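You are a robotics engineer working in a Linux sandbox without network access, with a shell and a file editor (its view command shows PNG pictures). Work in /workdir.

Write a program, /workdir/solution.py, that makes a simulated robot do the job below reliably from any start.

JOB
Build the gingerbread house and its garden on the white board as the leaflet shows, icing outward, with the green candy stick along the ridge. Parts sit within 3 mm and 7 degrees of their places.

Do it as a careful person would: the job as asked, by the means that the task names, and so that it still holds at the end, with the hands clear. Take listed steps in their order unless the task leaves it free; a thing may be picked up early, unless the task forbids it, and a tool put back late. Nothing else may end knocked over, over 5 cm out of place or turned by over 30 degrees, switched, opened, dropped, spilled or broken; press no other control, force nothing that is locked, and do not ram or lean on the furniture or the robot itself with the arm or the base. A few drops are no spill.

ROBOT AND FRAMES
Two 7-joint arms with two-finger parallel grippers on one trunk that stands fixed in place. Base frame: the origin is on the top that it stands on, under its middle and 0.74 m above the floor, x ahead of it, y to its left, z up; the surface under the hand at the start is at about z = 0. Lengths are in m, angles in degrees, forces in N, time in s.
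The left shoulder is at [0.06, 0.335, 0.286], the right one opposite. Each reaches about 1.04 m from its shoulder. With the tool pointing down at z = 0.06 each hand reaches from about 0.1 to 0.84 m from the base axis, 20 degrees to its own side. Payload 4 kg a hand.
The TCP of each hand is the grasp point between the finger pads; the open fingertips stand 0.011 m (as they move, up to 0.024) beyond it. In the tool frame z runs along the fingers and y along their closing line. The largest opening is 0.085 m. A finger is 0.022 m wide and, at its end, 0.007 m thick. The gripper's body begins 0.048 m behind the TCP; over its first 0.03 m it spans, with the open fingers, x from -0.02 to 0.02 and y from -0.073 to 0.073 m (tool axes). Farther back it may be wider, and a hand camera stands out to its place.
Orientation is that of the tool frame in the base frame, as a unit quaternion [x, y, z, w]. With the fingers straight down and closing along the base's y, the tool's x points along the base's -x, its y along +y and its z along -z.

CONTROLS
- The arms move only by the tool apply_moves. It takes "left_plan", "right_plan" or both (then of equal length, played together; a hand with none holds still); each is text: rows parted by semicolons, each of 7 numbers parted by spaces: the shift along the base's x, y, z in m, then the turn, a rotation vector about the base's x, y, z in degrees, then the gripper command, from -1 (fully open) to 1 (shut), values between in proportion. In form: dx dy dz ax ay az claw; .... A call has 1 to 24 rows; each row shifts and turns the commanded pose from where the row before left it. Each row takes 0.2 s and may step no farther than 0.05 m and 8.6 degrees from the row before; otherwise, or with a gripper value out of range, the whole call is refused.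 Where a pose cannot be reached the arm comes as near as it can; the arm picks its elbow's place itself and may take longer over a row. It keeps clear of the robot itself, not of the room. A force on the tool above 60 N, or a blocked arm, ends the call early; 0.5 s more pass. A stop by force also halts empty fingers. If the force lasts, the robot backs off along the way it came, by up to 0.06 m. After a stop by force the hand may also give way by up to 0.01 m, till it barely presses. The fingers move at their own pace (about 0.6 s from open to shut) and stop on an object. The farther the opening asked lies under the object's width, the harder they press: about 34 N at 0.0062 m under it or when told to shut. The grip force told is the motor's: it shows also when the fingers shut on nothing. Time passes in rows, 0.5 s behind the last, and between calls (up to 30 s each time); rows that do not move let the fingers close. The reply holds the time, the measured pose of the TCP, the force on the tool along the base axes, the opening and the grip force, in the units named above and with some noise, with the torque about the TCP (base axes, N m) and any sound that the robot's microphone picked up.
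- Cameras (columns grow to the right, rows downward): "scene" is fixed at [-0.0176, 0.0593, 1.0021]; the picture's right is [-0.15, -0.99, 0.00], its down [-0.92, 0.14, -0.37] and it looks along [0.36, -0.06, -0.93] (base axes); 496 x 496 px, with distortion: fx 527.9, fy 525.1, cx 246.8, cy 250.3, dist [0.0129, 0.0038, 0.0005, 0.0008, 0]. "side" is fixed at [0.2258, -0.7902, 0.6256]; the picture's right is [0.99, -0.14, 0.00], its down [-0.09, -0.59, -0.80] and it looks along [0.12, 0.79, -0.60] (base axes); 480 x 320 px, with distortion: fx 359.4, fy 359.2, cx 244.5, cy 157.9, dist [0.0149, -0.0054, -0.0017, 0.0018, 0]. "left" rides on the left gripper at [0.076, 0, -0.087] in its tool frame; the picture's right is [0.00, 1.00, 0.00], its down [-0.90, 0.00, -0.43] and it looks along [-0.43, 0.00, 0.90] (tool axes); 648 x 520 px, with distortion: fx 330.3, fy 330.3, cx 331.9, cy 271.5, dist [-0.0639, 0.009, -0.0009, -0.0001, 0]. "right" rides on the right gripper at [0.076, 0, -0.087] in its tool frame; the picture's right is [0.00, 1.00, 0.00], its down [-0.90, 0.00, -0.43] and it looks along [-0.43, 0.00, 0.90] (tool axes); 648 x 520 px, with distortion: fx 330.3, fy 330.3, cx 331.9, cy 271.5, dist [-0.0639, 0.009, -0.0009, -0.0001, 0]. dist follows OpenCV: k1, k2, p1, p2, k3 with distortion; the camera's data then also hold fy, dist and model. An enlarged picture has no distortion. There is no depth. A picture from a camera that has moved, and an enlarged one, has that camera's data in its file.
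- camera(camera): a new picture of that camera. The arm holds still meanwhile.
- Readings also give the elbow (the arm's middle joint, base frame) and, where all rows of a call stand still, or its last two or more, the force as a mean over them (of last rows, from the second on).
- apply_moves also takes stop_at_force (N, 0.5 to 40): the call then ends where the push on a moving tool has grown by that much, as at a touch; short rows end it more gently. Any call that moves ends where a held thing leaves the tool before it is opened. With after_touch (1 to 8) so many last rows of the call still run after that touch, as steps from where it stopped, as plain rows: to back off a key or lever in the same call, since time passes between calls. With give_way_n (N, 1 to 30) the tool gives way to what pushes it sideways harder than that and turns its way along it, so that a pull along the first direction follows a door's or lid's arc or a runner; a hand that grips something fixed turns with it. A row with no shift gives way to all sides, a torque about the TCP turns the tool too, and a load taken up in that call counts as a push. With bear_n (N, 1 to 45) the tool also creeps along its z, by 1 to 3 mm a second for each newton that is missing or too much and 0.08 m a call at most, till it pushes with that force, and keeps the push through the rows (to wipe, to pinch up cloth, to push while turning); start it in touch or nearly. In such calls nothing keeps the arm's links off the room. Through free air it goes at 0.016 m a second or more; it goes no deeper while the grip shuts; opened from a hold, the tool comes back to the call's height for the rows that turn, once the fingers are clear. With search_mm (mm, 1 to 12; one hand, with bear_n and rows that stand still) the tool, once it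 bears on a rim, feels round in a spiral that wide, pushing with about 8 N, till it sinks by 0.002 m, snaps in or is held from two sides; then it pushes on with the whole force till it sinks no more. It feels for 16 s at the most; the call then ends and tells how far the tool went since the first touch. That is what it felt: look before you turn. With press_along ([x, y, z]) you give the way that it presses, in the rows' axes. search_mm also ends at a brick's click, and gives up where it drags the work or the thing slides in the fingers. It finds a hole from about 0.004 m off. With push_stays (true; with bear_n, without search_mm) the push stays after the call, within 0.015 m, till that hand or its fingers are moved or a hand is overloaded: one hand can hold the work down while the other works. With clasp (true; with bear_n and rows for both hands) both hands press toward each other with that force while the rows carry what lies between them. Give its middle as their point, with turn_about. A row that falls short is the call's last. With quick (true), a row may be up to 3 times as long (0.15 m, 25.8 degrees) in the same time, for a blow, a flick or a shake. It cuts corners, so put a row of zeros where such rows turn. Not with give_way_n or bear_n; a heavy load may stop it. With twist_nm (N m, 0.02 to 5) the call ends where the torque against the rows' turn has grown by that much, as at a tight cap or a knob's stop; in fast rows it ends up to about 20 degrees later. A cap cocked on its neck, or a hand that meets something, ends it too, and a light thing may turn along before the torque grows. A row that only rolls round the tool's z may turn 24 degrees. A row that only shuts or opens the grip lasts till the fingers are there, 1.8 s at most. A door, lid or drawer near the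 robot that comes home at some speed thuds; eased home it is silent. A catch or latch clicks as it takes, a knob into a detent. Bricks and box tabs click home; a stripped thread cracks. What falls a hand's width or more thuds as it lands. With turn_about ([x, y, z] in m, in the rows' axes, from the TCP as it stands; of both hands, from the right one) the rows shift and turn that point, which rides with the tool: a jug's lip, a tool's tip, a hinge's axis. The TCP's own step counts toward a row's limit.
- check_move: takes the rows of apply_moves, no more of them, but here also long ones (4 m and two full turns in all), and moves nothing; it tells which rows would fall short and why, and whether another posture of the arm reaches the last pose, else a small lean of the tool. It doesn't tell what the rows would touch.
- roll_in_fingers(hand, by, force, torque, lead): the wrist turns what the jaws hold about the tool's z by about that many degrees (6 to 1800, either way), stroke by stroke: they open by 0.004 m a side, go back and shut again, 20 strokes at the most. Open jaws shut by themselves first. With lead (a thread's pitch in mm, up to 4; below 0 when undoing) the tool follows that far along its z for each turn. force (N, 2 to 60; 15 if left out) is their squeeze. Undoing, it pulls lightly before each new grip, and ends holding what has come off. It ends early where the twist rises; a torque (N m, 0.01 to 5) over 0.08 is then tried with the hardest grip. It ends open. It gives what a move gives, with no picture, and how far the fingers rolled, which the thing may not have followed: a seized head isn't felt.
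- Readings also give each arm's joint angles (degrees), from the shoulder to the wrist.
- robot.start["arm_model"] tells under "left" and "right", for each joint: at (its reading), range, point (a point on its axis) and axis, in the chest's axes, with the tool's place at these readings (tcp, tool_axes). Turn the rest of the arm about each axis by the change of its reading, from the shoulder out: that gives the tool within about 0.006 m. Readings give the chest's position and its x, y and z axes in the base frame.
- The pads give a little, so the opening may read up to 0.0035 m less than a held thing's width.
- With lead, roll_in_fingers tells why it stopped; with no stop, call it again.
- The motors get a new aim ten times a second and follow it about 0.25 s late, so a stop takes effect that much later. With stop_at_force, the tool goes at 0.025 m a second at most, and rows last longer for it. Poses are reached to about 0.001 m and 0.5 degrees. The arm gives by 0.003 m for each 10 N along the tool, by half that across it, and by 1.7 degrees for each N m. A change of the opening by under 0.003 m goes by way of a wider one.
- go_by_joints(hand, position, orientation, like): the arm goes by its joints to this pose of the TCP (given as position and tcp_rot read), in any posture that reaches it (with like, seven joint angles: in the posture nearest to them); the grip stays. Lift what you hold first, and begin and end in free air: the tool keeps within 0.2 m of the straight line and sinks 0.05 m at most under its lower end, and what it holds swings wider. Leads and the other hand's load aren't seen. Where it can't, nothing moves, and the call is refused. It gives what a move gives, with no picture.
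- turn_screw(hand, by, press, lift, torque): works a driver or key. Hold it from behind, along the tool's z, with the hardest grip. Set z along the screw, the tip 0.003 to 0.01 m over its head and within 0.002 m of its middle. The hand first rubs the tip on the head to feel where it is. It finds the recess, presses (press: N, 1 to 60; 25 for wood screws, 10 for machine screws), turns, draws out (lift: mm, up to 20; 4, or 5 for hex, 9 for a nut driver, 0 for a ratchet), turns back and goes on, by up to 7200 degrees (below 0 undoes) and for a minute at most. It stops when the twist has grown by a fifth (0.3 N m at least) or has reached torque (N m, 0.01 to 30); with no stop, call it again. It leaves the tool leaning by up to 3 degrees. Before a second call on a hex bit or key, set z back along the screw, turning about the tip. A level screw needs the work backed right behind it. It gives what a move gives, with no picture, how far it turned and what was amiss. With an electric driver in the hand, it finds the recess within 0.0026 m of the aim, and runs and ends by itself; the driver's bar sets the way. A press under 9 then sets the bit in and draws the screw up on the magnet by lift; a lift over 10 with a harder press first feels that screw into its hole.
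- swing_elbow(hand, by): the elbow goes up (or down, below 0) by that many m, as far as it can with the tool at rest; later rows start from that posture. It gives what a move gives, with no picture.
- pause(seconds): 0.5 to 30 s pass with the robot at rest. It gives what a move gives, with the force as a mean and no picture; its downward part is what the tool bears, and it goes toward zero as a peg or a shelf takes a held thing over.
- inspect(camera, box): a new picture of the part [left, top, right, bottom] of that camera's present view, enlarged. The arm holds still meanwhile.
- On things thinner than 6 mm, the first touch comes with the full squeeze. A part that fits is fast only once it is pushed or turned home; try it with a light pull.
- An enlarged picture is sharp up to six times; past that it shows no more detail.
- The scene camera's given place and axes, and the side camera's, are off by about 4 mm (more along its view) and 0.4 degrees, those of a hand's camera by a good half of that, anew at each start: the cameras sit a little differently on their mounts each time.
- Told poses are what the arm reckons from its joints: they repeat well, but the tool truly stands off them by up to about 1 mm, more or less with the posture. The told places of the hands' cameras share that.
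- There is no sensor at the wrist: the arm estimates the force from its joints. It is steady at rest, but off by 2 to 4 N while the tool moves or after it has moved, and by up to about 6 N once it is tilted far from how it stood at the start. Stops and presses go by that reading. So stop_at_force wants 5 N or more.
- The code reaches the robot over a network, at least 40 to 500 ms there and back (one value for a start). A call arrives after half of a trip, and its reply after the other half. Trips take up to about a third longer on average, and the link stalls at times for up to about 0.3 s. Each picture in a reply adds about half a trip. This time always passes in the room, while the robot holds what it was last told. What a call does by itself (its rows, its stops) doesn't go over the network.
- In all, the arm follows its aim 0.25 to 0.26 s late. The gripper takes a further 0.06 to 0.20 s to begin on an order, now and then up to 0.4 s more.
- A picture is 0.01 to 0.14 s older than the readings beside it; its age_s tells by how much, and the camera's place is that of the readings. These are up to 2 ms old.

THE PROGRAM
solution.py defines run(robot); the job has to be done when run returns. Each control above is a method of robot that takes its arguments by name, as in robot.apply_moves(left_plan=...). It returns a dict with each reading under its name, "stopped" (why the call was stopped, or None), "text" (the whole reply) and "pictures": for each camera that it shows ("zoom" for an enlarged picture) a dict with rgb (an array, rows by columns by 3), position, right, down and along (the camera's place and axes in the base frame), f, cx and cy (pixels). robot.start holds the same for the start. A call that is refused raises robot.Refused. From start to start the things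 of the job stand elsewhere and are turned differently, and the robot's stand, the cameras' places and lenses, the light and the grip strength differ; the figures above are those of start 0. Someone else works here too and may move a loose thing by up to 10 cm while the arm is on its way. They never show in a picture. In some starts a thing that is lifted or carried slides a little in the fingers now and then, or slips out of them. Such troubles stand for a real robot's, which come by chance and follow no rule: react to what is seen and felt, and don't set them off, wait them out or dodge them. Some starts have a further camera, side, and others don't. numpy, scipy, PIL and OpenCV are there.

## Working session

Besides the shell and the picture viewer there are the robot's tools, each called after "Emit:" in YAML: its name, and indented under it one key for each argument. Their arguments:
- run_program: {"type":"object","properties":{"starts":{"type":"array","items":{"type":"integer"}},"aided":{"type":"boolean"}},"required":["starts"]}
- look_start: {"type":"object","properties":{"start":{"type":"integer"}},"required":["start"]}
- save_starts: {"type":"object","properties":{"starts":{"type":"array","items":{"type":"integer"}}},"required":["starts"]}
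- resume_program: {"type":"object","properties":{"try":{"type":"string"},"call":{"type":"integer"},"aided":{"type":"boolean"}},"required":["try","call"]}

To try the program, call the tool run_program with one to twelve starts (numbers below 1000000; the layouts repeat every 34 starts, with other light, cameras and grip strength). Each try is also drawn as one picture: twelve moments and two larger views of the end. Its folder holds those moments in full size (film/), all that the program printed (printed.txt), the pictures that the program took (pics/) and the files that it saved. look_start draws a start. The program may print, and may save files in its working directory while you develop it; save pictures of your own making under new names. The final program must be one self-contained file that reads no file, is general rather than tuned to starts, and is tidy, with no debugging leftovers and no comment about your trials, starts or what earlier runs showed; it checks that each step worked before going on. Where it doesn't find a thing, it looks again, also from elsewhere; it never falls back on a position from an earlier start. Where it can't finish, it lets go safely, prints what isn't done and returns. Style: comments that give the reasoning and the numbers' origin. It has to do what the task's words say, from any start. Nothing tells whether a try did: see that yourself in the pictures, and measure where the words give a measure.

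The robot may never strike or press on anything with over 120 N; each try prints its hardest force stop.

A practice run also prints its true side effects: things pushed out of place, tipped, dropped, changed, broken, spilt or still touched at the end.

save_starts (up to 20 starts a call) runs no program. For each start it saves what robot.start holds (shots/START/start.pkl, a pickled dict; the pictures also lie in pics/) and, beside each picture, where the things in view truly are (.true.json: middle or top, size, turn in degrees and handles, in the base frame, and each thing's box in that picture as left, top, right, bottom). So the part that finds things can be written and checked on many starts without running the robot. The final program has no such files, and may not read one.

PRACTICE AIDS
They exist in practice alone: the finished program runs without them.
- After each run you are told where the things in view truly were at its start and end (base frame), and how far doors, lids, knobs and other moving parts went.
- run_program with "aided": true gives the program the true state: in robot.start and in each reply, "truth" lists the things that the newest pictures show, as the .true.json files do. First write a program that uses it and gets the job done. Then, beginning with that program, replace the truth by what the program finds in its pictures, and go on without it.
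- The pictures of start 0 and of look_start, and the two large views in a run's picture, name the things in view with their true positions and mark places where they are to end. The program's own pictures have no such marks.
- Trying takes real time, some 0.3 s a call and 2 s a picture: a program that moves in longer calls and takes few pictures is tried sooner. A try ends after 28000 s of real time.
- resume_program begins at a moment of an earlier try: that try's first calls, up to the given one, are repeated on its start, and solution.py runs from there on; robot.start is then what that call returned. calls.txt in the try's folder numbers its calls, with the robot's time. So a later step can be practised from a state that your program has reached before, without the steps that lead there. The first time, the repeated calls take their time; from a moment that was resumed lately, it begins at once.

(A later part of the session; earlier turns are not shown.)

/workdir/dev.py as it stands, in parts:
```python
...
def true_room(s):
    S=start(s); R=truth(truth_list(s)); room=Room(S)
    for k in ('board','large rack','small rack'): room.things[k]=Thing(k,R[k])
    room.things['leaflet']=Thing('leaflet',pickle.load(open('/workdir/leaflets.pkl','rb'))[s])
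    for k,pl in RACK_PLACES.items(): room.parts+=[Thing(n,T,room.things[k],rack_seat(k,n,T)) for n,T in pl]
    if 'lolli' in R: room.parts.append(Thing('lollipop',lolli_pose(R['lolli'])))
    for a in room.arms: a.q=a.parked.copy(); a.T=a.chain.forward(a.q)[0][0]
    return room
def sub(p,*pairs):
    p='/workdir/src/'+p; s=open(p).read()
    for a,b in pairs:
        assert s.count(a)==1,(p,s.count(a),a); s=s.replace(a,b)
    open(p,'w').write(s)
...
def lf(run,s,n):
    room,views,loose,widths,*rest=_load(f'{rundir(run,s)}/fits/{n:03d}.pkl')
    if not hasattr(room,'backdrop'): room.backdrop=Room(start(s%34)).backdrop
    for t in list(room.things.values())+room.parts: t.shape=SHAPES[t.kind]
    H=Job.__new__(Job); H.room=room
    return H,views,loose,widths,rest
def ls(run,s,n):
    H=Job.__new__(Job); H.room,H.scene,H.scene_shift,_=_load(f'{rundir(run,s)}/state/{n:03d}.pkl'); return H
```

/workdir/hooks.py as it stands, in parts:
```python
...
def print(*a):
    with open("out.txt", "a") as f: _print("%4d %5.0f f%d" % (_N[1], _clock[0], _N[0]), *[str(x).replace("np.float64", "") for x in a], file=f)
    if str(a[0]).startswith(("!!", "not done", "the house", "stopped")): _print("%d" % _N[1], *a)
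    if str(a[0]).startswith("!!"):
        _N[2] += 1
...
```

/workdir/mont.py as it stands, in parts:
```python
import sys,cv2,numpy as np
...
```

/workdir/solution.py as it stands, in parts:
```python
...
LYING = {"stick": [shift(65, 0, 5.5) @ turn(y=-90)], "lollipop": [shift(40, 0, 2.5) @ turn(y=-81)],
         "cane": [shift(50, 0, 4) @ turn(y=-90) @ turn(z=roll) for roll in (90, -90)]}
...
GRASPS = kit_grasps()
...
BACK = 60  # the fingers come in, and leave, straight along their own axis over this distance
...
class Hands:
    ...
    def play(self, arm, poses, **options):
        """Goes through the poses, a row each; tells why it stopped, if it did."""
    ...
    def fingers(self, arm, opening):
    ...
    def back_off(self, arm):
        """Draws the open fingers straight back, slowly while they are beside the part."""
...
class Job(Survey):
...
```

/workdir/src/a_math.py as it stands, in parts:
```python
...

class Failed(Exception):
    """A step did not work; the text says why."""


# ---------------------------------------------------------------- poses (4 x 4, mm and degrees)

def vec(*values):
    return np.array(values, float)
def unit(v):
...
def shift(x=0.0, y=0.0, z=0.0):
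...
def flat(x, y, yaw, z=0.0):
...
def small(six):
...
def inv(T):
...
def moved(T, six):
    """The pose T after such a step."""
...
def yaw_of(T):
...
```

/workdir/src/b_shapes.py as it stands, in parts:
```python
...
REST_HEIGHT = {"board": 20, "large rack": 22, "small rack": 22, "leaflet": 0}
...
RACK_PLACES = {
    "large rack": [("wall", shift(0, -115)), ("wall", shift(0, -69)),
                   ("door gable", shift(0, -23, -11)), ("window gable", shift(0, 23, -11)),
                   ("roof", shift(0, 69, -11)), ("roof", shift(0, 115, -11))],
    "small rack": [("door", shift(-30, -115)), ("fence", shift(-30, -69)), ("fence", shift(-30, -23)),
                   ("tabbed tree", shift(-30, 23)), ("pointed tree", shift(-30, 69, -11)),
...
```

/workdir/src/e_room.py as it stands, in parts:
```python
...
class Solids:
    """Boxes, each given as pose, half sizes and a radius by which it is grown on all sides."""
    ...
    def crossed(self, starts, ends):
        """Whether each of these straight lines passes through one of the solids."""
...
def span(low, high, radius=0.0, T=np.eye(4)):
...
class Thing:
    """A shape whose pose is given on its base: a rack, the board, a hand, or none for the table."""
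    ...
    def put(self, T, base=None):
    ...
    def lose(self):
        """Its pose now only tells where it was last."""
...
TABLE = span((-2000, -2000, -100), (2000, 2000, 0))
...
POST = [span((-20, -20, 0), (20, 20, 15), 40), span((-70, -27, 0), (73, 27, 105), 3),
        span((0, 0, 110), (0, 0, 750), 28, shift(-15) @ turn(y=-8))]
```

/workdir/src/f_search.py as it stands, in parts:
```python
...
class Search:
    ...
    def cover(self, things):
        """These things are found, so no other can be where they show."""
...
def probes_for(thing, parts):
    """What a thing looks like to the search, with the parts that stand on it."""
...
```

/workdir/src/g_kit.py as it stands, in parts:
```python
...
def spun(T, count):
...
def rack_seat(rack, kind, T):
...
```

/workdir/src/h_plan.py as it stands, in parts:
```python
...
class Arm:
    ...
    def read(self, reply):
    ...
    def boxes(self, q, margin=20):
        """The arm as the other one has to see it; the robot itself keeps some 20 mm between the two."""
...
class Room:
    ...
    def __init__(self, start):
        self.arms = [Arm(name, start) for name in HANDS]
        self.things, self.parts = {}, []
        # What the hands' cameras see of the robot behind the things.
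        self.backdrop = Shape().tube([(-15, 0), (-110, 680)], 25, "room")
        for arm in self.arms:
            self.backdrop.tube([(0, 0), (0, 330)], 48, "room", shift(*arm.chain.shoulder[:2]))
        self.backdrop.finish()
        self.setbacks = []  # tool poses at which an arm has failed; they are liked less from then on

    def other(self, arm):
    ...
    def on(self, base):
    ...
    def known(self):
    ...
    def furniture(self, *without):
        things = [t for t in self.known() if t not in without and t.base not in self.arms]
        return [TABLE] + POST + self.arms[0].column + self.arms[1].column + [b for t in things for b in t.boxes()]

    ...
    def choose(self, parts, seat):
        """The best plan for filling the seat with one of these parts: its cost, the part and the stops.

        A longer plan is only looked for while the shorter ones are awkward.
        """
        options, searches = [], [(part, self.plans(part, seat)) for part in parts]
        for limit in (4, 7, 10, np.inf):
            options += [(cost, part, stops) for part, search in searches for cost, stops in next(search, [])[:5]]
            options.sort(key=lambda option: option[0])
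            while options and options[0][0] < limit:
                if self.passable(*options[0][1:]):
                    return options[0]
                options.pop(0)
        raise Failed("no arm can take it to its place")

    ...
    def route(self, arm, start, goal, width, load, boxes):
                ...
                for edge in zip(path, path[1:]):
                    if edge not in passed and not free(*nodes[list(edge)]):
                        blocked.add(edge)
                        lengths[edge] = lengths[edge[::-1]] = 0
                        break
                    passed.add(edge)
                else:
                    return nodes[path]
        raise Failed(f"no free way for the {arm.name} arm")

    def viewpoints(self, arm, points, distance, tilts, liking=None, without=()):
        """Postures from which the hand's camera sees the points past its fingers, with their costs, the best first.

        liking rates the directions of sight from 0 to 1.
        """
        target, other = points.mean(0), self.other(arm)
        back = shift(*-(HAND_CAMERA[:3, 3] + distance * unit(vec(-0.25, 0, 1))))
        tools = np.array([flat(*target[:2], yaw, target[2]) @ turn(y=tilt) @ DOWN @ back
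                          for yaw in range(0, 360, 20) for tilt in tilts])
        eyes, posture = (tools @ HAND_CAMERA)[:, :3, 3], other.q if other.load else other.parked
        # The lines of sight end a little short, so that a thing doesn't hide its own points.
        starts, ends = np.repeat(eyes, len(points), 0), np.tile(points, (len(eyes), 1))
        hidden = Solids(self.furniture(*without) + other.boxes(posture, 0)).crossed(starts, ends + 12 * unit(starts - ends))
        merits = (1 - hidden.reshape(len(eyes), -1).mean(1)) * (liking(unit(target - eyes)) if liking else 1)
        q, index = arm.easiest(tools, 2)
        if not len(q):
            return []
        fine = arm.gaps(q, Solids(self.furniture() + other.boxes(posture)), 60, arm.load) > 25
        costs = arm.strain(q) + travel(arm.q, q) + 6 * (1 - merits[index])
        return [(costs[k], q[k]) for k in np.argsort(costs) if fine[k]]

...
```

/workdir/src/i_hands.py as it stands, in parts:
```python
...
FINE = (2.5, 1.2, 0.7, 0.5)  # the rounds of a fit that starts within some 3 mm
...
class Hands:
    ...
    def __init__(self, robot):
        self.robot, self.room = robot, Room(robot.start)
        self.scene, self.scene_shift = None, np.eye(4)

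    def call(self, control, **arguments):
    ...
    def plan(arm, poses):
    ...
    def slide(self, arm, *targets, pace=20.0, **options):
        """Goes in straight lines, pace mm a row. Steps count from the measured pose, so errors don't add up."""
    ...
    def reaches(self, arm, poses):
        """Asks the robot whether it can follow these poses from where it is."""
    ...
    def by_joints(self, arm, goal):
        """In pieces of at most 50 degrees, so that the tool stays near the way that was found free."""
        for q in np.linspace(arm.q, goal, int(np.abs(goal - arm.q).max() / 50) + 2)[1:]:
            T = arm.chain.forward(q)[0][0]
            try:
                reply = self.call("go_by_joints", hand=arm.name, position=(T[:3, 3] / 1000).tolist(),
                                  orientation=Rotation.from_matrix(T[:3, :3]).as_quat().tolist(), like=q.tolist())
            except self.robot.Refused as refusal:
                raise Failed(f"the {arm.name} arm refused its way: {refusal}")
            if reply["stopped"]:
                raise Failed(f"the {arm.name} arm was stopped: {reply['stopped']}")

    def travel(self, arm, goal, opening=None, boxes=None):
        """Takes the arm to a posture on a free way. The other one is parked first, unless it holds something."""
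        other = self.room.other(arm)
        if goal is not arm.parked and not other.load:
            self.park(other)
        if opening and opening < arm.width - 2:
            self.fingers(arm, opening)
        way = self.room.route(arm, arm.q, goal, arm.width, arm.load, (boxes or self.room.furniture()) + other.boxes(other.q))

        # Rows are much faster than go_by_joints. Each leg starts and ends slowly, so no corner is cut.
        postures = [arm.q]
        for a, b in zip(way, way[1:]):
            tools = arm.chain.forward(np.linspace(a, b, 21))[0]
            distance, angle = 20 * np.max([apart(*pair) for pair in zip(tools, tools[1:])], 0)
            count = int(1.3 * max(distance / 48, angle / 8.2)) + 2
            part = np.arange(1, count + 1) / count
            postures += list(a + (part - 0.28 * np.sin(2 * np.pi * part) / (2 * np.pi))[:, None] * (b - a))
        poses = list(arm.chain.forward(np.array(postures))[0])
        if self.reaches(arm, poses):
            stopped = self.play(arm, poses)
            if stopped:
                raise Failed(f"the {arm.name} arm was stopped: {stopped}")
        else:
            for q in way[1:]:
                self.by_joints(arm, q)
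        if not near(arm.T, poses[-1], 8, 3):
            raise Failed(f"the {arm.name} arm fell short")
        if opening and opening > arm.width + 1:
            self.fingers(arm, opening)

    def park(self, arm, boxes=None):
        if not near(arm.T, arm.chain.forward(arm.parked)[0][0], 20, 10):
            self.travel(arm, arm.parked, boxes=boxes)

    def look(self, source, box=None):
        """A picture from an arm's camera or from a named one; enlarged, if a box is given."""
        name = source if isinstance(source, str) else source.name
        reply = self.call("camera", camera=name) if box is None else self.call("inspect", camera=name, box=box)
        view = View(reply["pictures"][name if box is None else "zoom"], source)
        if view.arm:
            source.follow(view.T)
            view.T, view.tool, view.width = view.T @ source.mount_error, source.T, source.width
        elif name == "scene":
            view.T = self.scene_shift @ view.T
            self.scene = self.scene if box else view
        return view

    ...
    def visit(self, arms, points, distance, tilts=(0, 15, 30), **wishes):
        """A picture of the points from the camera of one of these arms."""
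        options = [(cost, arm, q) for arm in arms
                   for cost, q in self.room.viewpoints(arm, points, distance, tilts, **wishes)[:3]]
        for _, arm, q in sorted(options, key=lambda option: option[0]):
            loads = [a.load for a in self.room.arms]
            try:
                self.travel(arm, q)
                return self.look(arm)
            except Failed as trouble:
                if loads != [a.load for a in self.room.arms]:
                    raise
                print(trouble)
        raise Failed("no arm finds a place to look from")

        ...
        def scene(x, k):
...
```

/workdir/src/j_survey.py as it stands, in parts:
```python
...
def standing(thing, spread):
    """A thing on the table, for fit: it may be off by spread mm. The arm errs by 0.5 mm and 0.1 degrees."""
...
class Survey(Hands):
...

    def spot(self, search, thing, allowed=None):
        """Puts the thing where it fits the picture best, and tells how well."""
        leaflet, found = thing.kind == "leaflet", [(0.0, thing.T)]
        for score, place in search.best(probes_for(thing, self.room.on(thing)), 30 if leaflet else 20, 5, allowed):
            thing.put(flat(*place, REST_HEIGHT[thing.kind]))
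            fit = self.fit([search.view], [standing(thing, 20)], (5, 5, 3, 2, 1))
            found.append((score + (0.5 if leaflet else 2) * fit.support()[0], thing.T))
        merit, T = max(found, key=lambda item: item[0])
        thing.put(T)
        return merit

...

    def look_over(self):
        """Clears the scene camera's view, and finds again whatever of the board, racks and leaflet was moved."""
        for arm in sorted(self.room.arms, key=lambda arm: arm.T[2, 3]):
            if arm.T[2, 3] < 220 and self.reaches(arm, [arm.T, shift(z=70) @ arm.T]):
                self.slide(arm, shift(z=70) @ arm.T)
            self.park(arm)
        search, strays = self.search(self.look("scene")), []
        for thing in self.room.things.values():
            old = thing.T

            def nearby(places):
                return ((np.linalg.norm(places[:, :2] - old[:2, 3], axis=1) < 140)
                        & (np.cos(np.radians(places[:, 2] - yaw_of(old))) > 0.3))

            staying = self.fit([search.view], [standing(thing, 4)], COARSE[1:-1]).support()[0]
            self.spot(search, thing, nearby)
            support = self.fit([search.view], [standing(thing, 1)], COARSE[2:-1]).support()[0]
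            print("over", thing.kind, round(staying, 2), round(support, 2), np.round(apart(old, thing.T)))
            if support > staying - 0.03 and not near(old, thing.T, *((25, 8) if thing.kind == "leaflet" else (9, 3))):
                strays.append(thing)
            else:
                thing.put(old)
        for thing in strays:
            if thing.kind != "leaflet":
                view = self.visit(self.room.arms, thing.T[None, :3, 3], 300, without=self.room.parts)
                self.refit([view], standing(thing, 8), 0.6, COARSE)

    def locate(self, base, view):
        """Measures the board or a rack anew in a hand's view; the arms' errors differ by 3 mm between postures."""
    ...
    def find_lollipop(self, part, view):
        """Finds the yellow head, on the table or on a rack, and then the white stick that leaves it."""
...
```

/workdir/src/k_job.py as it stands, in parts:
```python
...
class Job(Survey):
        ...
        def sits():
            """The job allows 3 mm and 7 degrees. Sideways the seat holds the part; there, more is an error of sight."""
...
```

```bash
cd /workdir; export OMP_NUM_THREADS=1 OPENBLAS_NUM_THREADS=1; python - <<'E'
from dev import *
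s=open('src/j_survey.py').read()
a=s.index('    def spot(self'); b=s.index('    def look_over')
new='''    def spot(self, search, thing, last=None):
        """Puts the thing where it fits the picture best, and tells how well; 1 is enough to be sure of it.

        If its last pose is given, it is looked for within the 10 cm by which someone may have moved it.
        """
        leaflet, found = thing.kind == "leaflet", [(0.0, thing.T)]

        def allowed(places):
            yaw = np.radians(places[:, 2])
            normals = np.c_[0.866 * np.sin(yaw), -0.866 * np.cos(yaw), np.full(len(yaw), 0.5)]
            seen = (unit(search.view.T[:3, 3] - places * (1, 1, 0)) * normals).sum(1) > (0.45 if leaflet else -1)
            if last is None:
                return seen
            return seen & (np.linalg.norm(places[:, :2] - last[:2, 3], axis=1) < 140) & (np.cos(yaw - np.radians(yaw_of(last))) > 0.3)

        for score, place in search.best(probes_for(thing, self.room.on(thing)), 30 if leaflet else 20, 5, allowed):
            thing.put(flat(*place, REST_HEIGHT[thing.kind]))
            support = self.fit([search.view], [standing(thing, 20)], (5, 5, 3, 2, 1)).support()[0]
            found.append((score + 0.5 * support if leaflet else (score + 2 * support) / 2.3, thing.T))
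        merit, T = max(found, key=lambda item: item[0])
        thing.put(T)
        return merit

    def overviews(self, distance):
        """Pictures of the table, for as long as more are wanted: the scene camera's, then the hands' from above."""
        for arm in sorted(self.room.arms, key=lambda arm: arm.T[2, 3]):
            if arm.T[2, 3] < 220 and self.reaches(arm, [arm.T, shift(z=70) @ arm.T]):
                self.slide(arm, shift(z=70) @ arm.T)
            self.park(arm)
        yield self.look("scene")
        for x, y in ((420, 0), (300, 350), (300, -350), (120, 150), (120, -150)):
            try:
                yield self.visit(self.room.arms, vec((x, y, 0)), distance, without=self.room.known())
            except NoWay as trouble:
                print(trouble)

    def find_furniture(self):
        room, away = self.room, flat(5000, 0, 0)
        for kind in ("board", "large rack", "small rack", "leaflet"):
            room.things[kind] = thing = Thing(kind, away)
            room.parts += [Thing(part, T, thing, rack_seat(kind, part, T)) for part, T in RACK_PLACES.get(kind, [])]
        best = {thing: (0.0, away) for thing in room.things.values()}
        for view in self.overviews(560):
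            search = self.search(view)
            for thing in sorted(best, key=lambda thing: best[thing][0] < 1):
                if best[thing][0] < 1:
                    best[thing] = max(best[thing], (self.spot(search, thing), thing.T), key=lambda item: item[0])
                    thing.put(best[thing][1])
                    print("found", thing.kind, round(best[thing][0], 2), thing.T[:2, 3].round(), round(yaw_of(thing.T)))
                if best[thing][0] >= 1:
                    search.cover([thing] + room.on(thing))
            if min(merit for merit, _ in best.values()) >= 1:
                return
        for thing, (merit, _) in best.items():
            if merit < 0.6:
                raise Failed(f"the {thing.kind} can't be found")

    def examine(self, arms, base):
        """Measures the board or a rack from close above. From afar, it looks much the same from both ends."""
        for _ in range(3):
            view, tries = self.visit(arms, base.T[None, :3, 3], 300, without=self.room.parts), []
            for T in spun(base.T, 2):
                base.put(T)
                tries.append((self.fit([view], [standing(base, 10)], (8, 5, 3) + FINE).support()[0], base.T))
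            print("examine", base.kind, [round(m, 2) for m, _ in tries])
            support, T = max(tries, key=lambda item: item[0])
            base.put(T)
            if support > 0.65:
                return view
            self.spot(self.search(view), base)
        raise Failed(f"the {base.kind} can't be made out")

    def survey(self):
        room = self.room
        rise = {arm: max(380 - arm.T[2, 3], 0) for arm in room.arms}
        plans = [self.plan(arm, [shift(z=z) @ arm.T for z in np.linspace(0, rise[arm], 6)]) for arm in room.arms]
        self.call("apply_moves", **plans[0], **plans[1])
        self.find_furniture()
        room.unknown = []

        # Each hand looks at the board and at the nearer rack, which also tells how its camera sits.
        board, racks = room.things["board"], [room.things["large rack"], room.things["small rack"]]
        if sum(np.linalg.norm(a.chain.shoulder - r.T[:3, 3]) - np.linalg.norm(a.chain.shoulder - o.T[:3, 3])
               for a, r, o in zip(room.arms, racks, racks[::-1])) > 0:
            racks.reverse()
        for arm, rack in zip(room.arms, racks):
            views = [self.examine([arm], base) for base in (board, rack)]
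            # A hand's camera sits about 2 mm and 0.25 degrees off its told place.
            fit = self.fit(views, [standing(board, 5), standing(rack, 5)], (5, 3) + FINE, views, (2, 2, 2, 0.3, 0.3, 0.3))
            arm.mount_error = small(fit.x[-6:])
            print("calibrated", arm.name, fit.x[-6:].round(2), np.round([fit.of[board][0], fit.of[rack][0]], 2))
        # What the hands have measured shows the scene camera's error, which is twice that.
        loose = [standing(base, 1) for base in [board] + racks] + [standing(room.things["leaflet"], 15)]
        fit = self.fit([self.scene], loose, (8, 5, 3, 2, 1), [self.scene], (5, 5, 8, 0.5, 0.5, 0.5))
        self.scene_error = small(fit.x[-6:])
        print("scene", fit.x[-6:].round(1), [round(fit.of[t][0], 2) for t in room.things.values()], fit.x[[0, 1, 6, 7, 12, 13, 18, 19]].round(1))
        lollipop = Thing("lollipop", np.eye(4))
        lollipop.lose()
        room.parts.append(lollipop)
        self.find_lollipop(lollipop, self.scene)

'''
open('src/j_survey.py','w').write(s[:a]+new+s[b:])
sub('a_math.py',('''class Failed(Exception):
    """A step did not work; the text says why."""
''','''class Failed(Exception):
    """A step did not work; the text says why."""


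class NoWay(Failed):
    """The planning found no way to do a step; nothing was moved."""
'''))
sub('h_plan.py',('''        self.setbacks = []''','''        # Until the things on the table are found, they could be anywhere; the leaflet is the highest.
        self.unknown = [span((-200, -900, 0), (1100, 900, 270))]
        self.setbacks = []'''),
('''        return [TABLE] + POST + self.arms[0].column + self.arms[1].column + [b for t in things for b in t.boxes()]''',
'''        robot = POST + self.arms[0].column + self.arms[1].column
        return [TABLE] + robot + self.unknown + [box for thing in things for box in thing.boxes()]'''),
('raise Failed("no arm can take it to its place")','raise NoWay("no arm can take it to its place")'),
('raise Failed(f"no free way for','raise NoWay(f"no free way for'),
('''        hidden = Solids(self.furniture(*without) + other.boxes(posture, 0)).crossed(starts, ends + 12 * unit(starts - ends))
''','''        solids = Solids(self.furniture(*without) + other.boxes(posture, 0))
        hidden = solids.crossed(starts, ends + (300 if self.unknown else 12) * unit(starts - ends))
'''))
sub('i_hands.py',('self.scene, self.scene_shift = None, np.eye(4)','self.scene, self.scene_error = None, np.eye(4)'),
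('view.T = self.scene_shift @ view.T\n','view.T = self.scene_error @ view.T\n'),
('def travel(self, arm, goal, opening=None, boxes=None)','def travel(self, arm, goal, opening=None)'),
('(boxes or self.room.furniture()) + other','self.room.furniture() + other'),
('def park(self, arm, boxes=None)','def park(self, arm)'),(', arm.parked, boxes=boxes)',', arm.parked)'),
('''            loads = [a.load for a in self.room.arms]
            try:
                self.travel(arm, q)
                return self.look(arm)
            except Failed as trouble:
                if loads != [a.load for a in self.room.arms]:
                    raise
                print(trouble)
        raise Failed("no arm finds a place to look from")''','''            try:
                self.travel(arm, q)
                return self.look(arm)
            except NoWay as trouble:
                print(trouble)
        raise NoWay("no arm finds a place to look from")'''),
('raise Failed(f"the {arm.name} arm refused its way','raise NoWay(f"the {arm.name} arm refused its way'))
sub('j_survey.py',('''        fit = self.fit([self.scene], loose, (8, 5, 3, 2, 1), [self.scene], (5, 5, 8, 0.5, 0.5, 0.5))
        self.scene_error = small(fit.x[-6:])
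''','''        told = self.scene.T
        fit = self.fit([self.scene], loose, (8, 5, 3, 2, 1), [self.scene], (5, 5, 8, 0.5, 0.5, 0.5))
        self.scene_error = self.scene.T @ inv(told)
'''),
('''        for arm in sorted(self.room.arms, key=lambda arm: arm.T[2, 3]):
            if arm.T[2, 3] < 220 and self.reaches(arm, [arm.T, shift(z=70) @ arm.T]):
                self.slide(arm, shift(z=70) @ arm.T)
            self.park(arm)
        search, strays = self.search(self.look("scene")), []
''','''        search, strays = self.search(next(self.overviews(0))), []
'''),
('''            old = thing.T

            def nearby(places):
                return ((np.linalg.norm(places[:, :2] - old[:2, 3], axis=1) < 140)
                        & (np.cos(np.radians(places[:, 2] - yaw_of(old))) > 0.3))

''','''            old = thing.T
'''),('self.spot(search, thing, nearby)','self.spot(search, thing, old)'))
E
sed -i 's/scene_shift/scene_error/g' hooks.py dev.py mock.py; cat build.sh; cat mock.py
```

```text
#!/bin/bash
cd /workdir
python - "$@" <<'P'
import glob,sys
s='\n\n'.join(open(f).read() for f in sorted(glob.glob('src/*.py')))
if 'final' not in sys.argv: s+=open('hooks.py').read()
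open('solution.py','w').write(s); compile(s,'s','exec'); print(len(s.splitlines()),'lines')
P
"""kinematic stand-in for the robot: python mock.py start [event ...]; events: slide:N drop:N move:N (N = number of the grip)"""
import os,sys,types,shutil,time
import dev as D
from dev import np,cv2,Rotation,shift,turn,inv,apply,pose,vec,flat,unit
def surface(shape):
    pts=[np.linspace(a,b,int(np.linalg.norm(a-b))+2) for a,b in shape.edges]
    if len(shape.faces)<70 or shape is D.SHAPES['roof']:
        loops=shape.faces[0][0]; g=D.grid(np.arange(-70,70,2.),np.arange(-10,110,2.))
        ins=np.array([cv2.pointPolygonTest(loops[0][:,[0,2]].astype(np.float32),tuple(p),False)>0 for p in g])
        pts+=[np.insert(g[ins],1,y,1) for y in (-3.3,3.3)]
    return np.vstack(pts)
SURF={k:surface(s) for k,s in D.SHAPES.items() if k not in D.REST_HEIGHT}
class Mock:
    class Refused(Exception): pass
    def __init__(s,n,events):
        s.start=D.start(n); s.w=D.true_room(n); s.events=events; s.clock=0; s.grips=0; s.rng=np.random.default_rng(n+int(os.environ.get('SEED',0))); s.timer=None
        for a in s.w.arms: a.read(s.start); a.grip=0
        s.arms={a.name:a for a in s.w.arms}; s.warned=set()
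    def reply(s,stopped=None):
        r={'clock':s.clock,'stopped':stopped,'text':'','pictures':{}}
        for h,a in s.arms.items():
            r.update({h+'_position':a.T[:3,3]/1000,h+'_tcp_rot':Rotation.from_matrix(a.T[:3,:3]).as_quat(),h+'_joint angles':a.q,h+'_gripper_width':a.width/1000,h+'_ft_force':[0,0,0],h+'_grasp_force':a.grip})
        return r
    def claw(s,a,c):
        w=85*(1-c)/2
        if a.load:
            if w>a.width:
                p=a.load; a.load=None; a.grip=0; a.width=w
                if p.base is a:
                    p.put(p.T)
                    for b in s.w.things.values():
                        if b.kind!='leaflet' and (np.abs(apply(inv(b.T)@p.T,p.shape.middle)[:2])<b.shape.corners.max(0)[:2]).all(): p.put(p.T,b)
                    for seat in D.SEATS.values():
                        if seat.kind==p.kind=='stick' and p.base is s.w.things['board'] and p.T[2,3]>100: p.local=shift(z=-4.5)@p.local
            return
        if w<a.width-.01:
            tip=D.finger_tip(w)
            for p in s.w.parts:
                x=apply(inv(a.T)@p.T,SURF[p.kind]); x=x[(abs(x[:,0])<11)&(x[:,2]<tip)&(x[:,2]>tip-37)&(abs(x[:,1])<a.width/2+.5)]
                if len(x) and np.ptp(x[:,1])>w:
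                    a.load=p; a.width=np.ptp(x[:,1]); a.grip=7; p.put(a.T@shift(y=-(x[:,1].max()+x[:,1].min())/2)@inv(a.T)@p.T,a); s.grips+=1; s.timer=14; return
        a.width=w
    def event(s,a):
        p=a.load
        for e in s.events:
            k,n=e.split(':')[:2]
            if int(n)!=s.grips: continue
            if k=='slide': p.put(shift(z=-7)@p.T,a)
            if k=='move':
                b=s.w.things[(e.split(':')+['board'])[2].replace('_',' ')]; b.local=shift(-50,20)@b.local@turn(z=12)
            if k=='drop':
                a.load=None; a.grip=0; a.width=85*(1-a.c)/2; c=apply(p.T,p.shape.middle); fixed=D.Solids(s.w.furniture(p)[1:]); own=D.Solids(p.boxes(np.eye(4)))
                for j in range(999):
                    T=flat(*(c[:2]+s.rng.normal(0,30+j,2)),s.rng.uniform(0,360))@(D.LYING[p.kind][s.rng.integers(len(D.LYING[p.kind]))] if p.kind in D.LYING else shift(z=3.3)@turn(x=s.rng.choice([90,-90]))@shift(*-p.shape.middle))
                    if own.gaps(T@own.T,fixed)[0]>8 and T[0,3]>130 and T[0,3]<520: break
                p.put(T); print('mock: dropped',p.kind,T[:3,3].round(),T[2,:3].round(1)); return 'lost'
    def apply_moves(s,**k):
        plans={h:np.array([r.split() for r in k[h+'_plan'].split(';')],float) for h in s.arms if h+'_plan' in k}
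        for h,rows in plans.items():
            if len(rows)>24 or np.linalg.norm(rows[:,:3],axis=1).max()>.05 or np.linalg.norm(rows[:,3:6],axis=1).max()>8.6: raise s.Refused('row')
            a=s.arms[h]; qs=[]
            for r in rows:
                a.T=D.moved(a.T,r[:6]*(1000,1000,1000,1,1,1)); q,ok=a.chain.refine(a.q[None],a.T[None],5); a.q=q[0]; a.c=r[6]; s.claw(a,r[6]); s.clock+=.2; qs.append(a.q)
                if a.load and s.timer is not None and r[:3].any():
                    s.timer-=1
                    if s.timer==0 and s.event(a): return s.reply('the held thing left')
            g=a.gaps(np.array(qs),D.Solids(s.w.furniture(*[p for p in s.w.parts if p is a.load or np.linalg.norm(apply(p.T,p.shape.middle)-a.T[:3,3])<p.shape.radius+25])),a.width).min()
            if g<-1.5: print('mock: collision',h,round(g,1),'at',round(s.clock))
        s.clock+=.7; return s.reply()
    def check_move(s,**k): return {'text':''}
    def picture(s,name,box=None):
        p=dict(s.start['pictures'][name]); p['dist']=None; size=vec(*p['rgb'].shape[1::-1])
        if name in s.arms:
            T=s.arms[name].T@D.HAND_CAMERA; p.update(position=T[:3,3]/1000,right=T[:3,0],down=T[:3,1],along=T[:3,2])
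        if box:
            z=size[0]/(box[2]-box[0]); p.update(f=p['f']*z,cx=(p['cx']-box[0])*z,cy=(p['cy']-box[1])*z)
        q=dict(p,rgb=np.zeros((int(2*size[1]),int(2*size[0]),3),np.uint8),f=2*p['f'],cx=2*p['cx']+.5,cy=2*p['cy']+.5); v=D.View(q,name); E=inv(v.T)
        bodies=[(t.shape,t.T) for t in s.w.known()]+[(s.w.backdrop,np.eye(4))]
        for a in s.w.arms: bodies+=[(D.finger_pads(a.width),a.T),(D.finger_bodies(a.width-.01),a.T)]
        for t in s.w.parts:
            if t.kind not in D.LYING:
                ice=D.Shape()
                for y in (-3.5,3.5)[:2 if 'tree' in t.kind or t.kind=='fence' else 1]:
                    for z in (12,22): ice.block((-10,y-.3,z+t.shape.middle[2]-17),(10,y+.3,z+t.shape.middle[2]-14),'white')
                bodies.append((ice.finish(),t.T))
        near,which,mat=D.render(v,[(sh,E@T) for sh,T in bodies])
        im=np.array([c[0] for c in D.COLOURS.values()],np.float32)[mat]
        gy,gx=np.gradient(near); n=np.dstack([gx*v.f,gy*v.f,near+1e-9]); im*=np.where(which<0,1,.85+.15*unit(n)@unit(vec(.5,.6,.6)))[...,None]
        for j,(sh,T) in enumerate(bodies):
            for m in sh.marks:
                k=np.zeros(which.shape,np.uint8); cv2.fillPoly(k,[np.round(np.clip(v.project(apply(T,m)),-9e3,9e3)*16).astype(np.int32)],1,shift=4); im[(k>0)&(which==j)]*=.4
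        p['rgb']=np.clip(cv2.GaussianBlur(cv2.resize(im,None,fx=.5,fy=.5,interpolation=cv2.INTER_AREA),(0,0),.6)+s.rng.normal(0,1.5,p['rgb'].shape),0,255).astype(np.uint8); return p
    def camera(s,camera): return {'pictures':{camera:s.picture(camera)},'text':''}
    def inspect(s,camera,box): return {'pictures':{'zoom':s.picture(camera,box)},'text':''}
if __name__=='__main__':
    n=int(sys.argv[1]); d=f'/workdir/runs/999_start{n}'; shutil.rmtree(d,ignore_errors=True); os.makedirs(d); os.chdir(d)
    R=Mock(n,sys.argv[2:]); M=types.ModuleType('solution'); exec(compile(open('/workdir/solution.py').read(),'solution.py','exec'),M.__dict__)
    if 'ONLY' in os.environ:
        keep=os.environ['ONLY'].split(','); M.STEPS[:]=[g for g in M.STEPS if any(k in s.name for s in g for k in keep)]
    M.run(R); B=R.w.things['board']; bad=[]
    for g in M.STEPS:
        for seat in g:
            e=min((D.apart(B.T@T@shift(*p.shape.middle),p.T@shift(*p.shape.middle))[0] for p in R.w.parts if p.kind==seat.kind for T in seat.poses))
            if e>2.5: bad.append((seat.name,round(e,1)))
    print('mock',n,'clock',round(R.clock),'bad',bad)
```

```bash
cd /workdir; export OMP_NUM_THREADS=1 OPENBLAS_NUM_THREADS=1; python - <<'E'
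from dev import *
sub('j_survey.py',('self.find_lollipop(lollipop, self.scene)','self.find_lollipop(lollipop, next(self.overviews(0)))'))
E
./build.sh; cat >> solution.py <<'E'

def _exp(self):
    room=self.room; used=set(); rng=np.random.default_rng(1)
    for arm in room.arms:
        n=0
        for part in sorted(room.parts,key=lambda p:np.linalg.norm(p.T[:3,3]-arm.chain.shoulder)):
            if part in used or part.kind in LYING or n>=2: continue
            picks=[s for s in room.picks(part,part.T,GRASPS[part.kind][:6],part.seat) if s.arm is arm]
            if not picks: continue
            stop=min(picks,key=lambda s:s.cost+s.grasp.cost); used.add(part); n+=1
            self.travel(arm,stop.before,17.6); self.locate(part.base,self.look(arm))
            target=part.T@stop.grasp.T
            self.slide(arm,target@shift(z=8-BACK),target@shift(z=-6),pace=10); self.slide(arm,target,pace=3)
            out=[]
            for asked in np.repeat((6.2,6.0,5.85,5.7),4):
                self.fingers(arm,asked); out.append("%.2f:%.1f/%.1f"%(asked,arm.width,arm.grip))
                if arm.grip>15: break
                arm.claw=1-2*17.6/85
                self.play(arm,[arm.T,arm.T,target@shift(y=rng.uniform(-.8,.8))])
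            print("EXP",arm.name,part.kind,*out)
            self.fingers(arm,17.6); self.back_off(arm)
Job.build=_exp
E
python mock.py 0; cat runs/999_start0/out.txt | cut -c1-200
```

```text
2204 lines
mock: collision left -14.4 at 29
mock: collision left -84.5 at 32
mock: collision left -89.8 at 34
mock: collision left -80.5 at 40
mock: collision right -5.7 at 49
mock: collision right -87.1 at 53
mock: collision right -122.3 at 55
mock: collision right -66.3 at 57
mock: collision right -18.7 at 62
mock: collision left -99.1 at 73
mock: collision left -149.8 at 75
mock: collision left -172.7 at 77
mock: collision left -174.1 at 78
mock: collision left -170.0 at 79
mock: collision left -170.3 at 80
mock: collision left -170.0 at 81
mock: collision left -170.3 at 82
mock: collision left -170.0 at 83
mock: collision left -170.3 at 84
mock: collision left -170.0 at 85
mock: collision left -170.3 at 86
mock: collision left -170.0 at 87
mock: collision left -170.3 at 88
mock: collision left -170.0 at 89
mock: collision left -170.3 at 90
mock: collision left -170.0 at 91
mock: collision left -170.3 at 92
mock: collision left -170.0 at 93
mock: collision left -170.3 at 94
mock: collision left -170.0 at 95
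mock: collision left -170.3 at 96
mock: collision left -170.0 at 97
mock: collision left -170.3 at 98
mock: collision left -170.0 at 99
mock: collision left -170.3 at 100
mock: collision left -170.0 at 101
mock: collision left -170.3 at 102
mock: collision left -170.0 at 103
mock: collision left -170.3 at 104
mock: collision left -170.0 at 105
mock: collision left -170.3 at 106
mock: collision left -170.0 at 107
mock: collision left -170.3 at 108
mock: collision left -170.0 at 109
mock: collision left -170.3 at 110
mock: collision left -170.3 at 111
mock: collision left -168.8 at 113
mock: collision left -150.2 at 119
mock: collision left -131.3 at 121
mock: collision left -153.2 at 123
mock: collision left -148.2 at 124
mock: collision left -148.1 at 125
mock: collision left -148.2 at 126
mock: collision left -148.1 at 127
mock: collision left -148.2 at 128
mock: collision left -148.1 at 129
mock: collision left -148.2 at 130
mock: collision left -148.1 at 131
mock: collision left -148.2 at 132
mock: collision left -148.1 at 133
mock: collision left -148.2 at 134
mock: collision left -148.1 at 135
mock: collision left -148.2 at 136
mock: collision left -148.1 at 137
mock: collision left -148.2 at 138
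mock: collision left -148.1 at 139
mock: collision left -148.2 at 140
mock: collision left -148.1 at 141
mock: collision left -148.2 at 142
mock: collision left -148.1 at 143
mock: collision left -148.2 at 144
mock: collision left -148.1 at 145
mock: collision left -148.2 at 146
mock: collision left -148.1 at 147
mock: collision left -148.2 at 148
mock: collision left -148.1 at 149
mock: collision left -148.2 at 150
mock: collision left -148.1 at 151
mock: collision left -148.2 at 152
mock: collision left -148.1 at 153
mock: collision left -148.2 at 154
mock: collision left -148.1 at 155
mock: collision left -148.2 at 156
mock: collision left -148.2 at 157
mock: collision left -151.6 at 158
mock: collision left -115.3 at 163
mock: collision right -123.2 at 169
mock: collision right -154.8 at 172
mock: collision right -171.1 at 174
mock: collision right -158.8 at 175
mock: collision right -158.8 at 176
mock: collision right -158.8 at 177
mock: collision right -158.8 at 178
mock: collision right -158.8 at 179
mock: collision right -158.8 at 180
mock: collision right -158.8 at 181
mock: collision right -158.8 at 182
mock: collision right -158.8 at 183
mock: collision right -158.8 at 184
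mock: collision right -158.8 at 185
mock: collision right -158.8 at 186
mock: collision right -158.8 at 187
mock: collision right -158.8 at 188
mock: collision right -158.8 at 189
mock: collision right -158.8 at 190
mock: collision right -158.8 at 191
mock: collision right -158.8 at 192
mock: collision right -158.8 at 193
mock: collision right -158.8 at 194
mock: collision right -158.8 at 195
mock: collision right -158.8 at 196
mock: collision right -158.8 at 197
mock: collision right -158.8 at 198
mock: collision right -158.8 at 199
mock: collision right -158.8 at 200
mock: collision right -158.8 at 201
mock: collision right -158.8 at 202
mock: collision right -158.8 at 203
mock: collision right -158.8 at 204
mock: collision right -158.8 at 205
mock: collision right -158.8 at 206
mock: collision right -158.8 at 207
mock: collision right -158.8 at 208
mock: collision right -173.4 at 210
mock: collision right -155.6 at 215
mock: collision right -153.1 at 218
mock: collision right -173.4 at 220
mock: collision right -155.8 at 221
mock: collision right -155.8 at 222
mock: collision right -155.8 at 223
mock: collision right -155.8 at 224
mock: collision right -155.8 at 225
mock: collision right -155.8 at 226
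mock: collision right -155.8 at 227
mock: collision right -155.8 at 228
mock: collision right -155.8 at 229
mock: collision right -155.8 at 230
mock: collision right -155.8 at 231
mock: collision right -155.8 at 232
mock: collision right -155.8 at 233
mock: collision right -155.8 at 234
mock: collision right -155.8 at 235
mock: collision right -155.8 at 236
mock: collision right -155.8 at 237
mock: collision right -155.8 at 238
mock: collision right -155.8 at 239
mock: collision right -155.8 at 240
mock: collision right -155.8 at 241
mock: collision right -155.8 at 242
mock: collision right -155.8 at 243
mock: collision right -155.8 at 244
mock: collision right -155.8 at 245
mock: collision right -155.8 at 246
mock: collision right -155.8 at 247
mock: collision right -155.8 at 248
mock: collision right -155.8 at 249
mock: collision right -155.8 at 250
mock: collision right -155.8 at 251
mock: collision right -155.8 at 252
mock: collision right -155.8 at 253
mock: collision right -155.8 at 254
mock: collision right -171.9 at 256
mock: collision right -152.9 at 261
199 not done: left wall, right wall, window gable, door gable, door, tabbed tree half, pointed tree half, left roof, right roof, candy stick, left fence, right fence, left cane, right cane, lollipop
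mock 0 clock 263 bad [('left wall', np.float64(299.6)), ('right wall', np.float64(222.0)), ('window gable', np.float64(266.7)), ('door gable', np.float64(262.1)), ('door', np.float64(293.6)), ('tabbed tree half', np.float64(319.0)), ('pointed tree half', np.float64(325.3)), ('left roof', np.float64(304.4)), ('right roof', np.float64(238.6)), ('candy stick', np.float64(294.6)), ('left fence', np.float64(237.3)), ('right fence', np.float64(315.7)), ('left cane', np.float64(272.1)), ('right cane', np.float64(346.7)), ('lollipop', np.float64(520.6))]
   8    24 f0 found board 1.3 [396.  39.] 89
   8    24 f0 found large rack 1.46 [382. 269.] -89
   8    24 f0 found small rack 1.46 [ 307. -217.] -99
   8    24 f0 found leaflet 1.5 [ 538. -104.] -85
  12    33 f2 examine board [(1.0), (0.54)]
  15    35 f4 examine large rack [(0.99), (0.54)]
  15    35 f5 calibrated left [ 0.41 -0.1  -0.1  -0.08 -0.2   0.03] [1. 1.]
  22    53 f7 examine board [(0.99), (0.53)]
  25    56 f9 examine small rack [(0.99), (0.37)]
  25    56 f10 calibrated right [-0.24 -0.14 -0.09 -0.1   0.11 -0.03] [1. 1.]
  25    56 f10 scene [-1.9  0.4  2.  -0.   0.1 -0. ] [(1.0), (1.0), (0.87), (1.0)] [ 0.5  2.5  1.1 -1.6 -0.8 -1.5 -0.1 -1.2]
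  32    67 f11 lollipop [ 322. -384.   13.] 0.3 [-0.9  -0.4   0.16] [-0.   0.1  0.   0.4  0.1 -0. ] [  1.   244.07]
  37    76 f12   refit large rack 1.0 485 [ 1.1  0.7 -0.4  0.   0.1 -0. ]
  71   111 f12 EXP left wall 6.20:6.7/7.0 6.20:6.7/7.0 6.20:6.7/7.0 6.20:6.7/7.0 6.00:6.7/7.0 6.00:6.7/7.0 6.00:6.7/7.0 6.00:6.7/7.0 5.85:6.7/7.0 5.85:6.7/7.0 5.85:6.7/7.0 5.85:6.7/7.0 5.70:6.7/7.0 5.
  77   121 f13   refit large rack 1.0 406 [-0.5  0.3 -0.6 -0.   0.1  0. ]
 111   156 f13 EXP left door gable 6.20:6.7/7.0 6.20:6.7/7.0 6.20:6.7/7.0 6.20:6.7/7.0 6.00:6.7/7.0 6.00:6.7/7.0 6.00:6.7/7.0 6.00:6.7/7.0 5.85:6.7/7.0 5.85:6.7/7.0 5.85:6.7/7.0 5.85:6.7/7.0 5.70:6.7/
 120   172 f14   refit small rack 1.0 535 [ 0.9 -0.7 -0.7 -0.   0.1  0.1]
 154   208 f14 EXP right door 6.20:6.6/7.0 6.20:6.6/7.0 6.20:6.6/7.0 6.20:6.6/7.0 6.00:6.6/7.0 6.00:6.6/7.0 6.00:6.6/7.0 6.00:6.6/7.0 5.85:6.6/7.0 5.85:6.6/7.0 5.85:6.6/7.0 5.85:6.6/7.0 5.70:6.6/7.0 5
 160   218 f15   refit small rack 1.0 709 [-0.2  0.1 -0.5  0.2  0.1  0. ]
 194   253 f15 EXP right fence 6.20:6.6/7.0 6.20:6.6/7.0 6.20:6.6/7.0 6.20:6.6/7.0 6.00:6.6/7.0 6.00:6.6/7.0 6.00:6.6/7.0 6.00:6.6/7.0 5.85:6.6/7.0 5.85:6.6/7.0 5.85:6.6/7.0 5.85:6.6/7.0 5.70:6.6/7.0 
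 199   263 f15 not done: left wall, right wall, window gable, door gable, door, tabbed tree half, pointed tree half, left roof, right roof, candy stick, left fence, right fence, left cane, right cane,
 199   263 f15 real 16 cpu 17
```

```bash
cd /workdir; sed -i 's/S=start(s); R=truth(truth_list(s)); room=Room(S)/S=start(s); R=truth(truth_list(s)); room=Room(S); room.unknown=[]/' dev.py; sed -i "s/    if not hasattr(room,'backdrop')/    if not hasattr(room,'unknown'): room.unknown=[]\n    if not hasattr(room,'backdrop')/" dev.py
```

```text
(no output)
```

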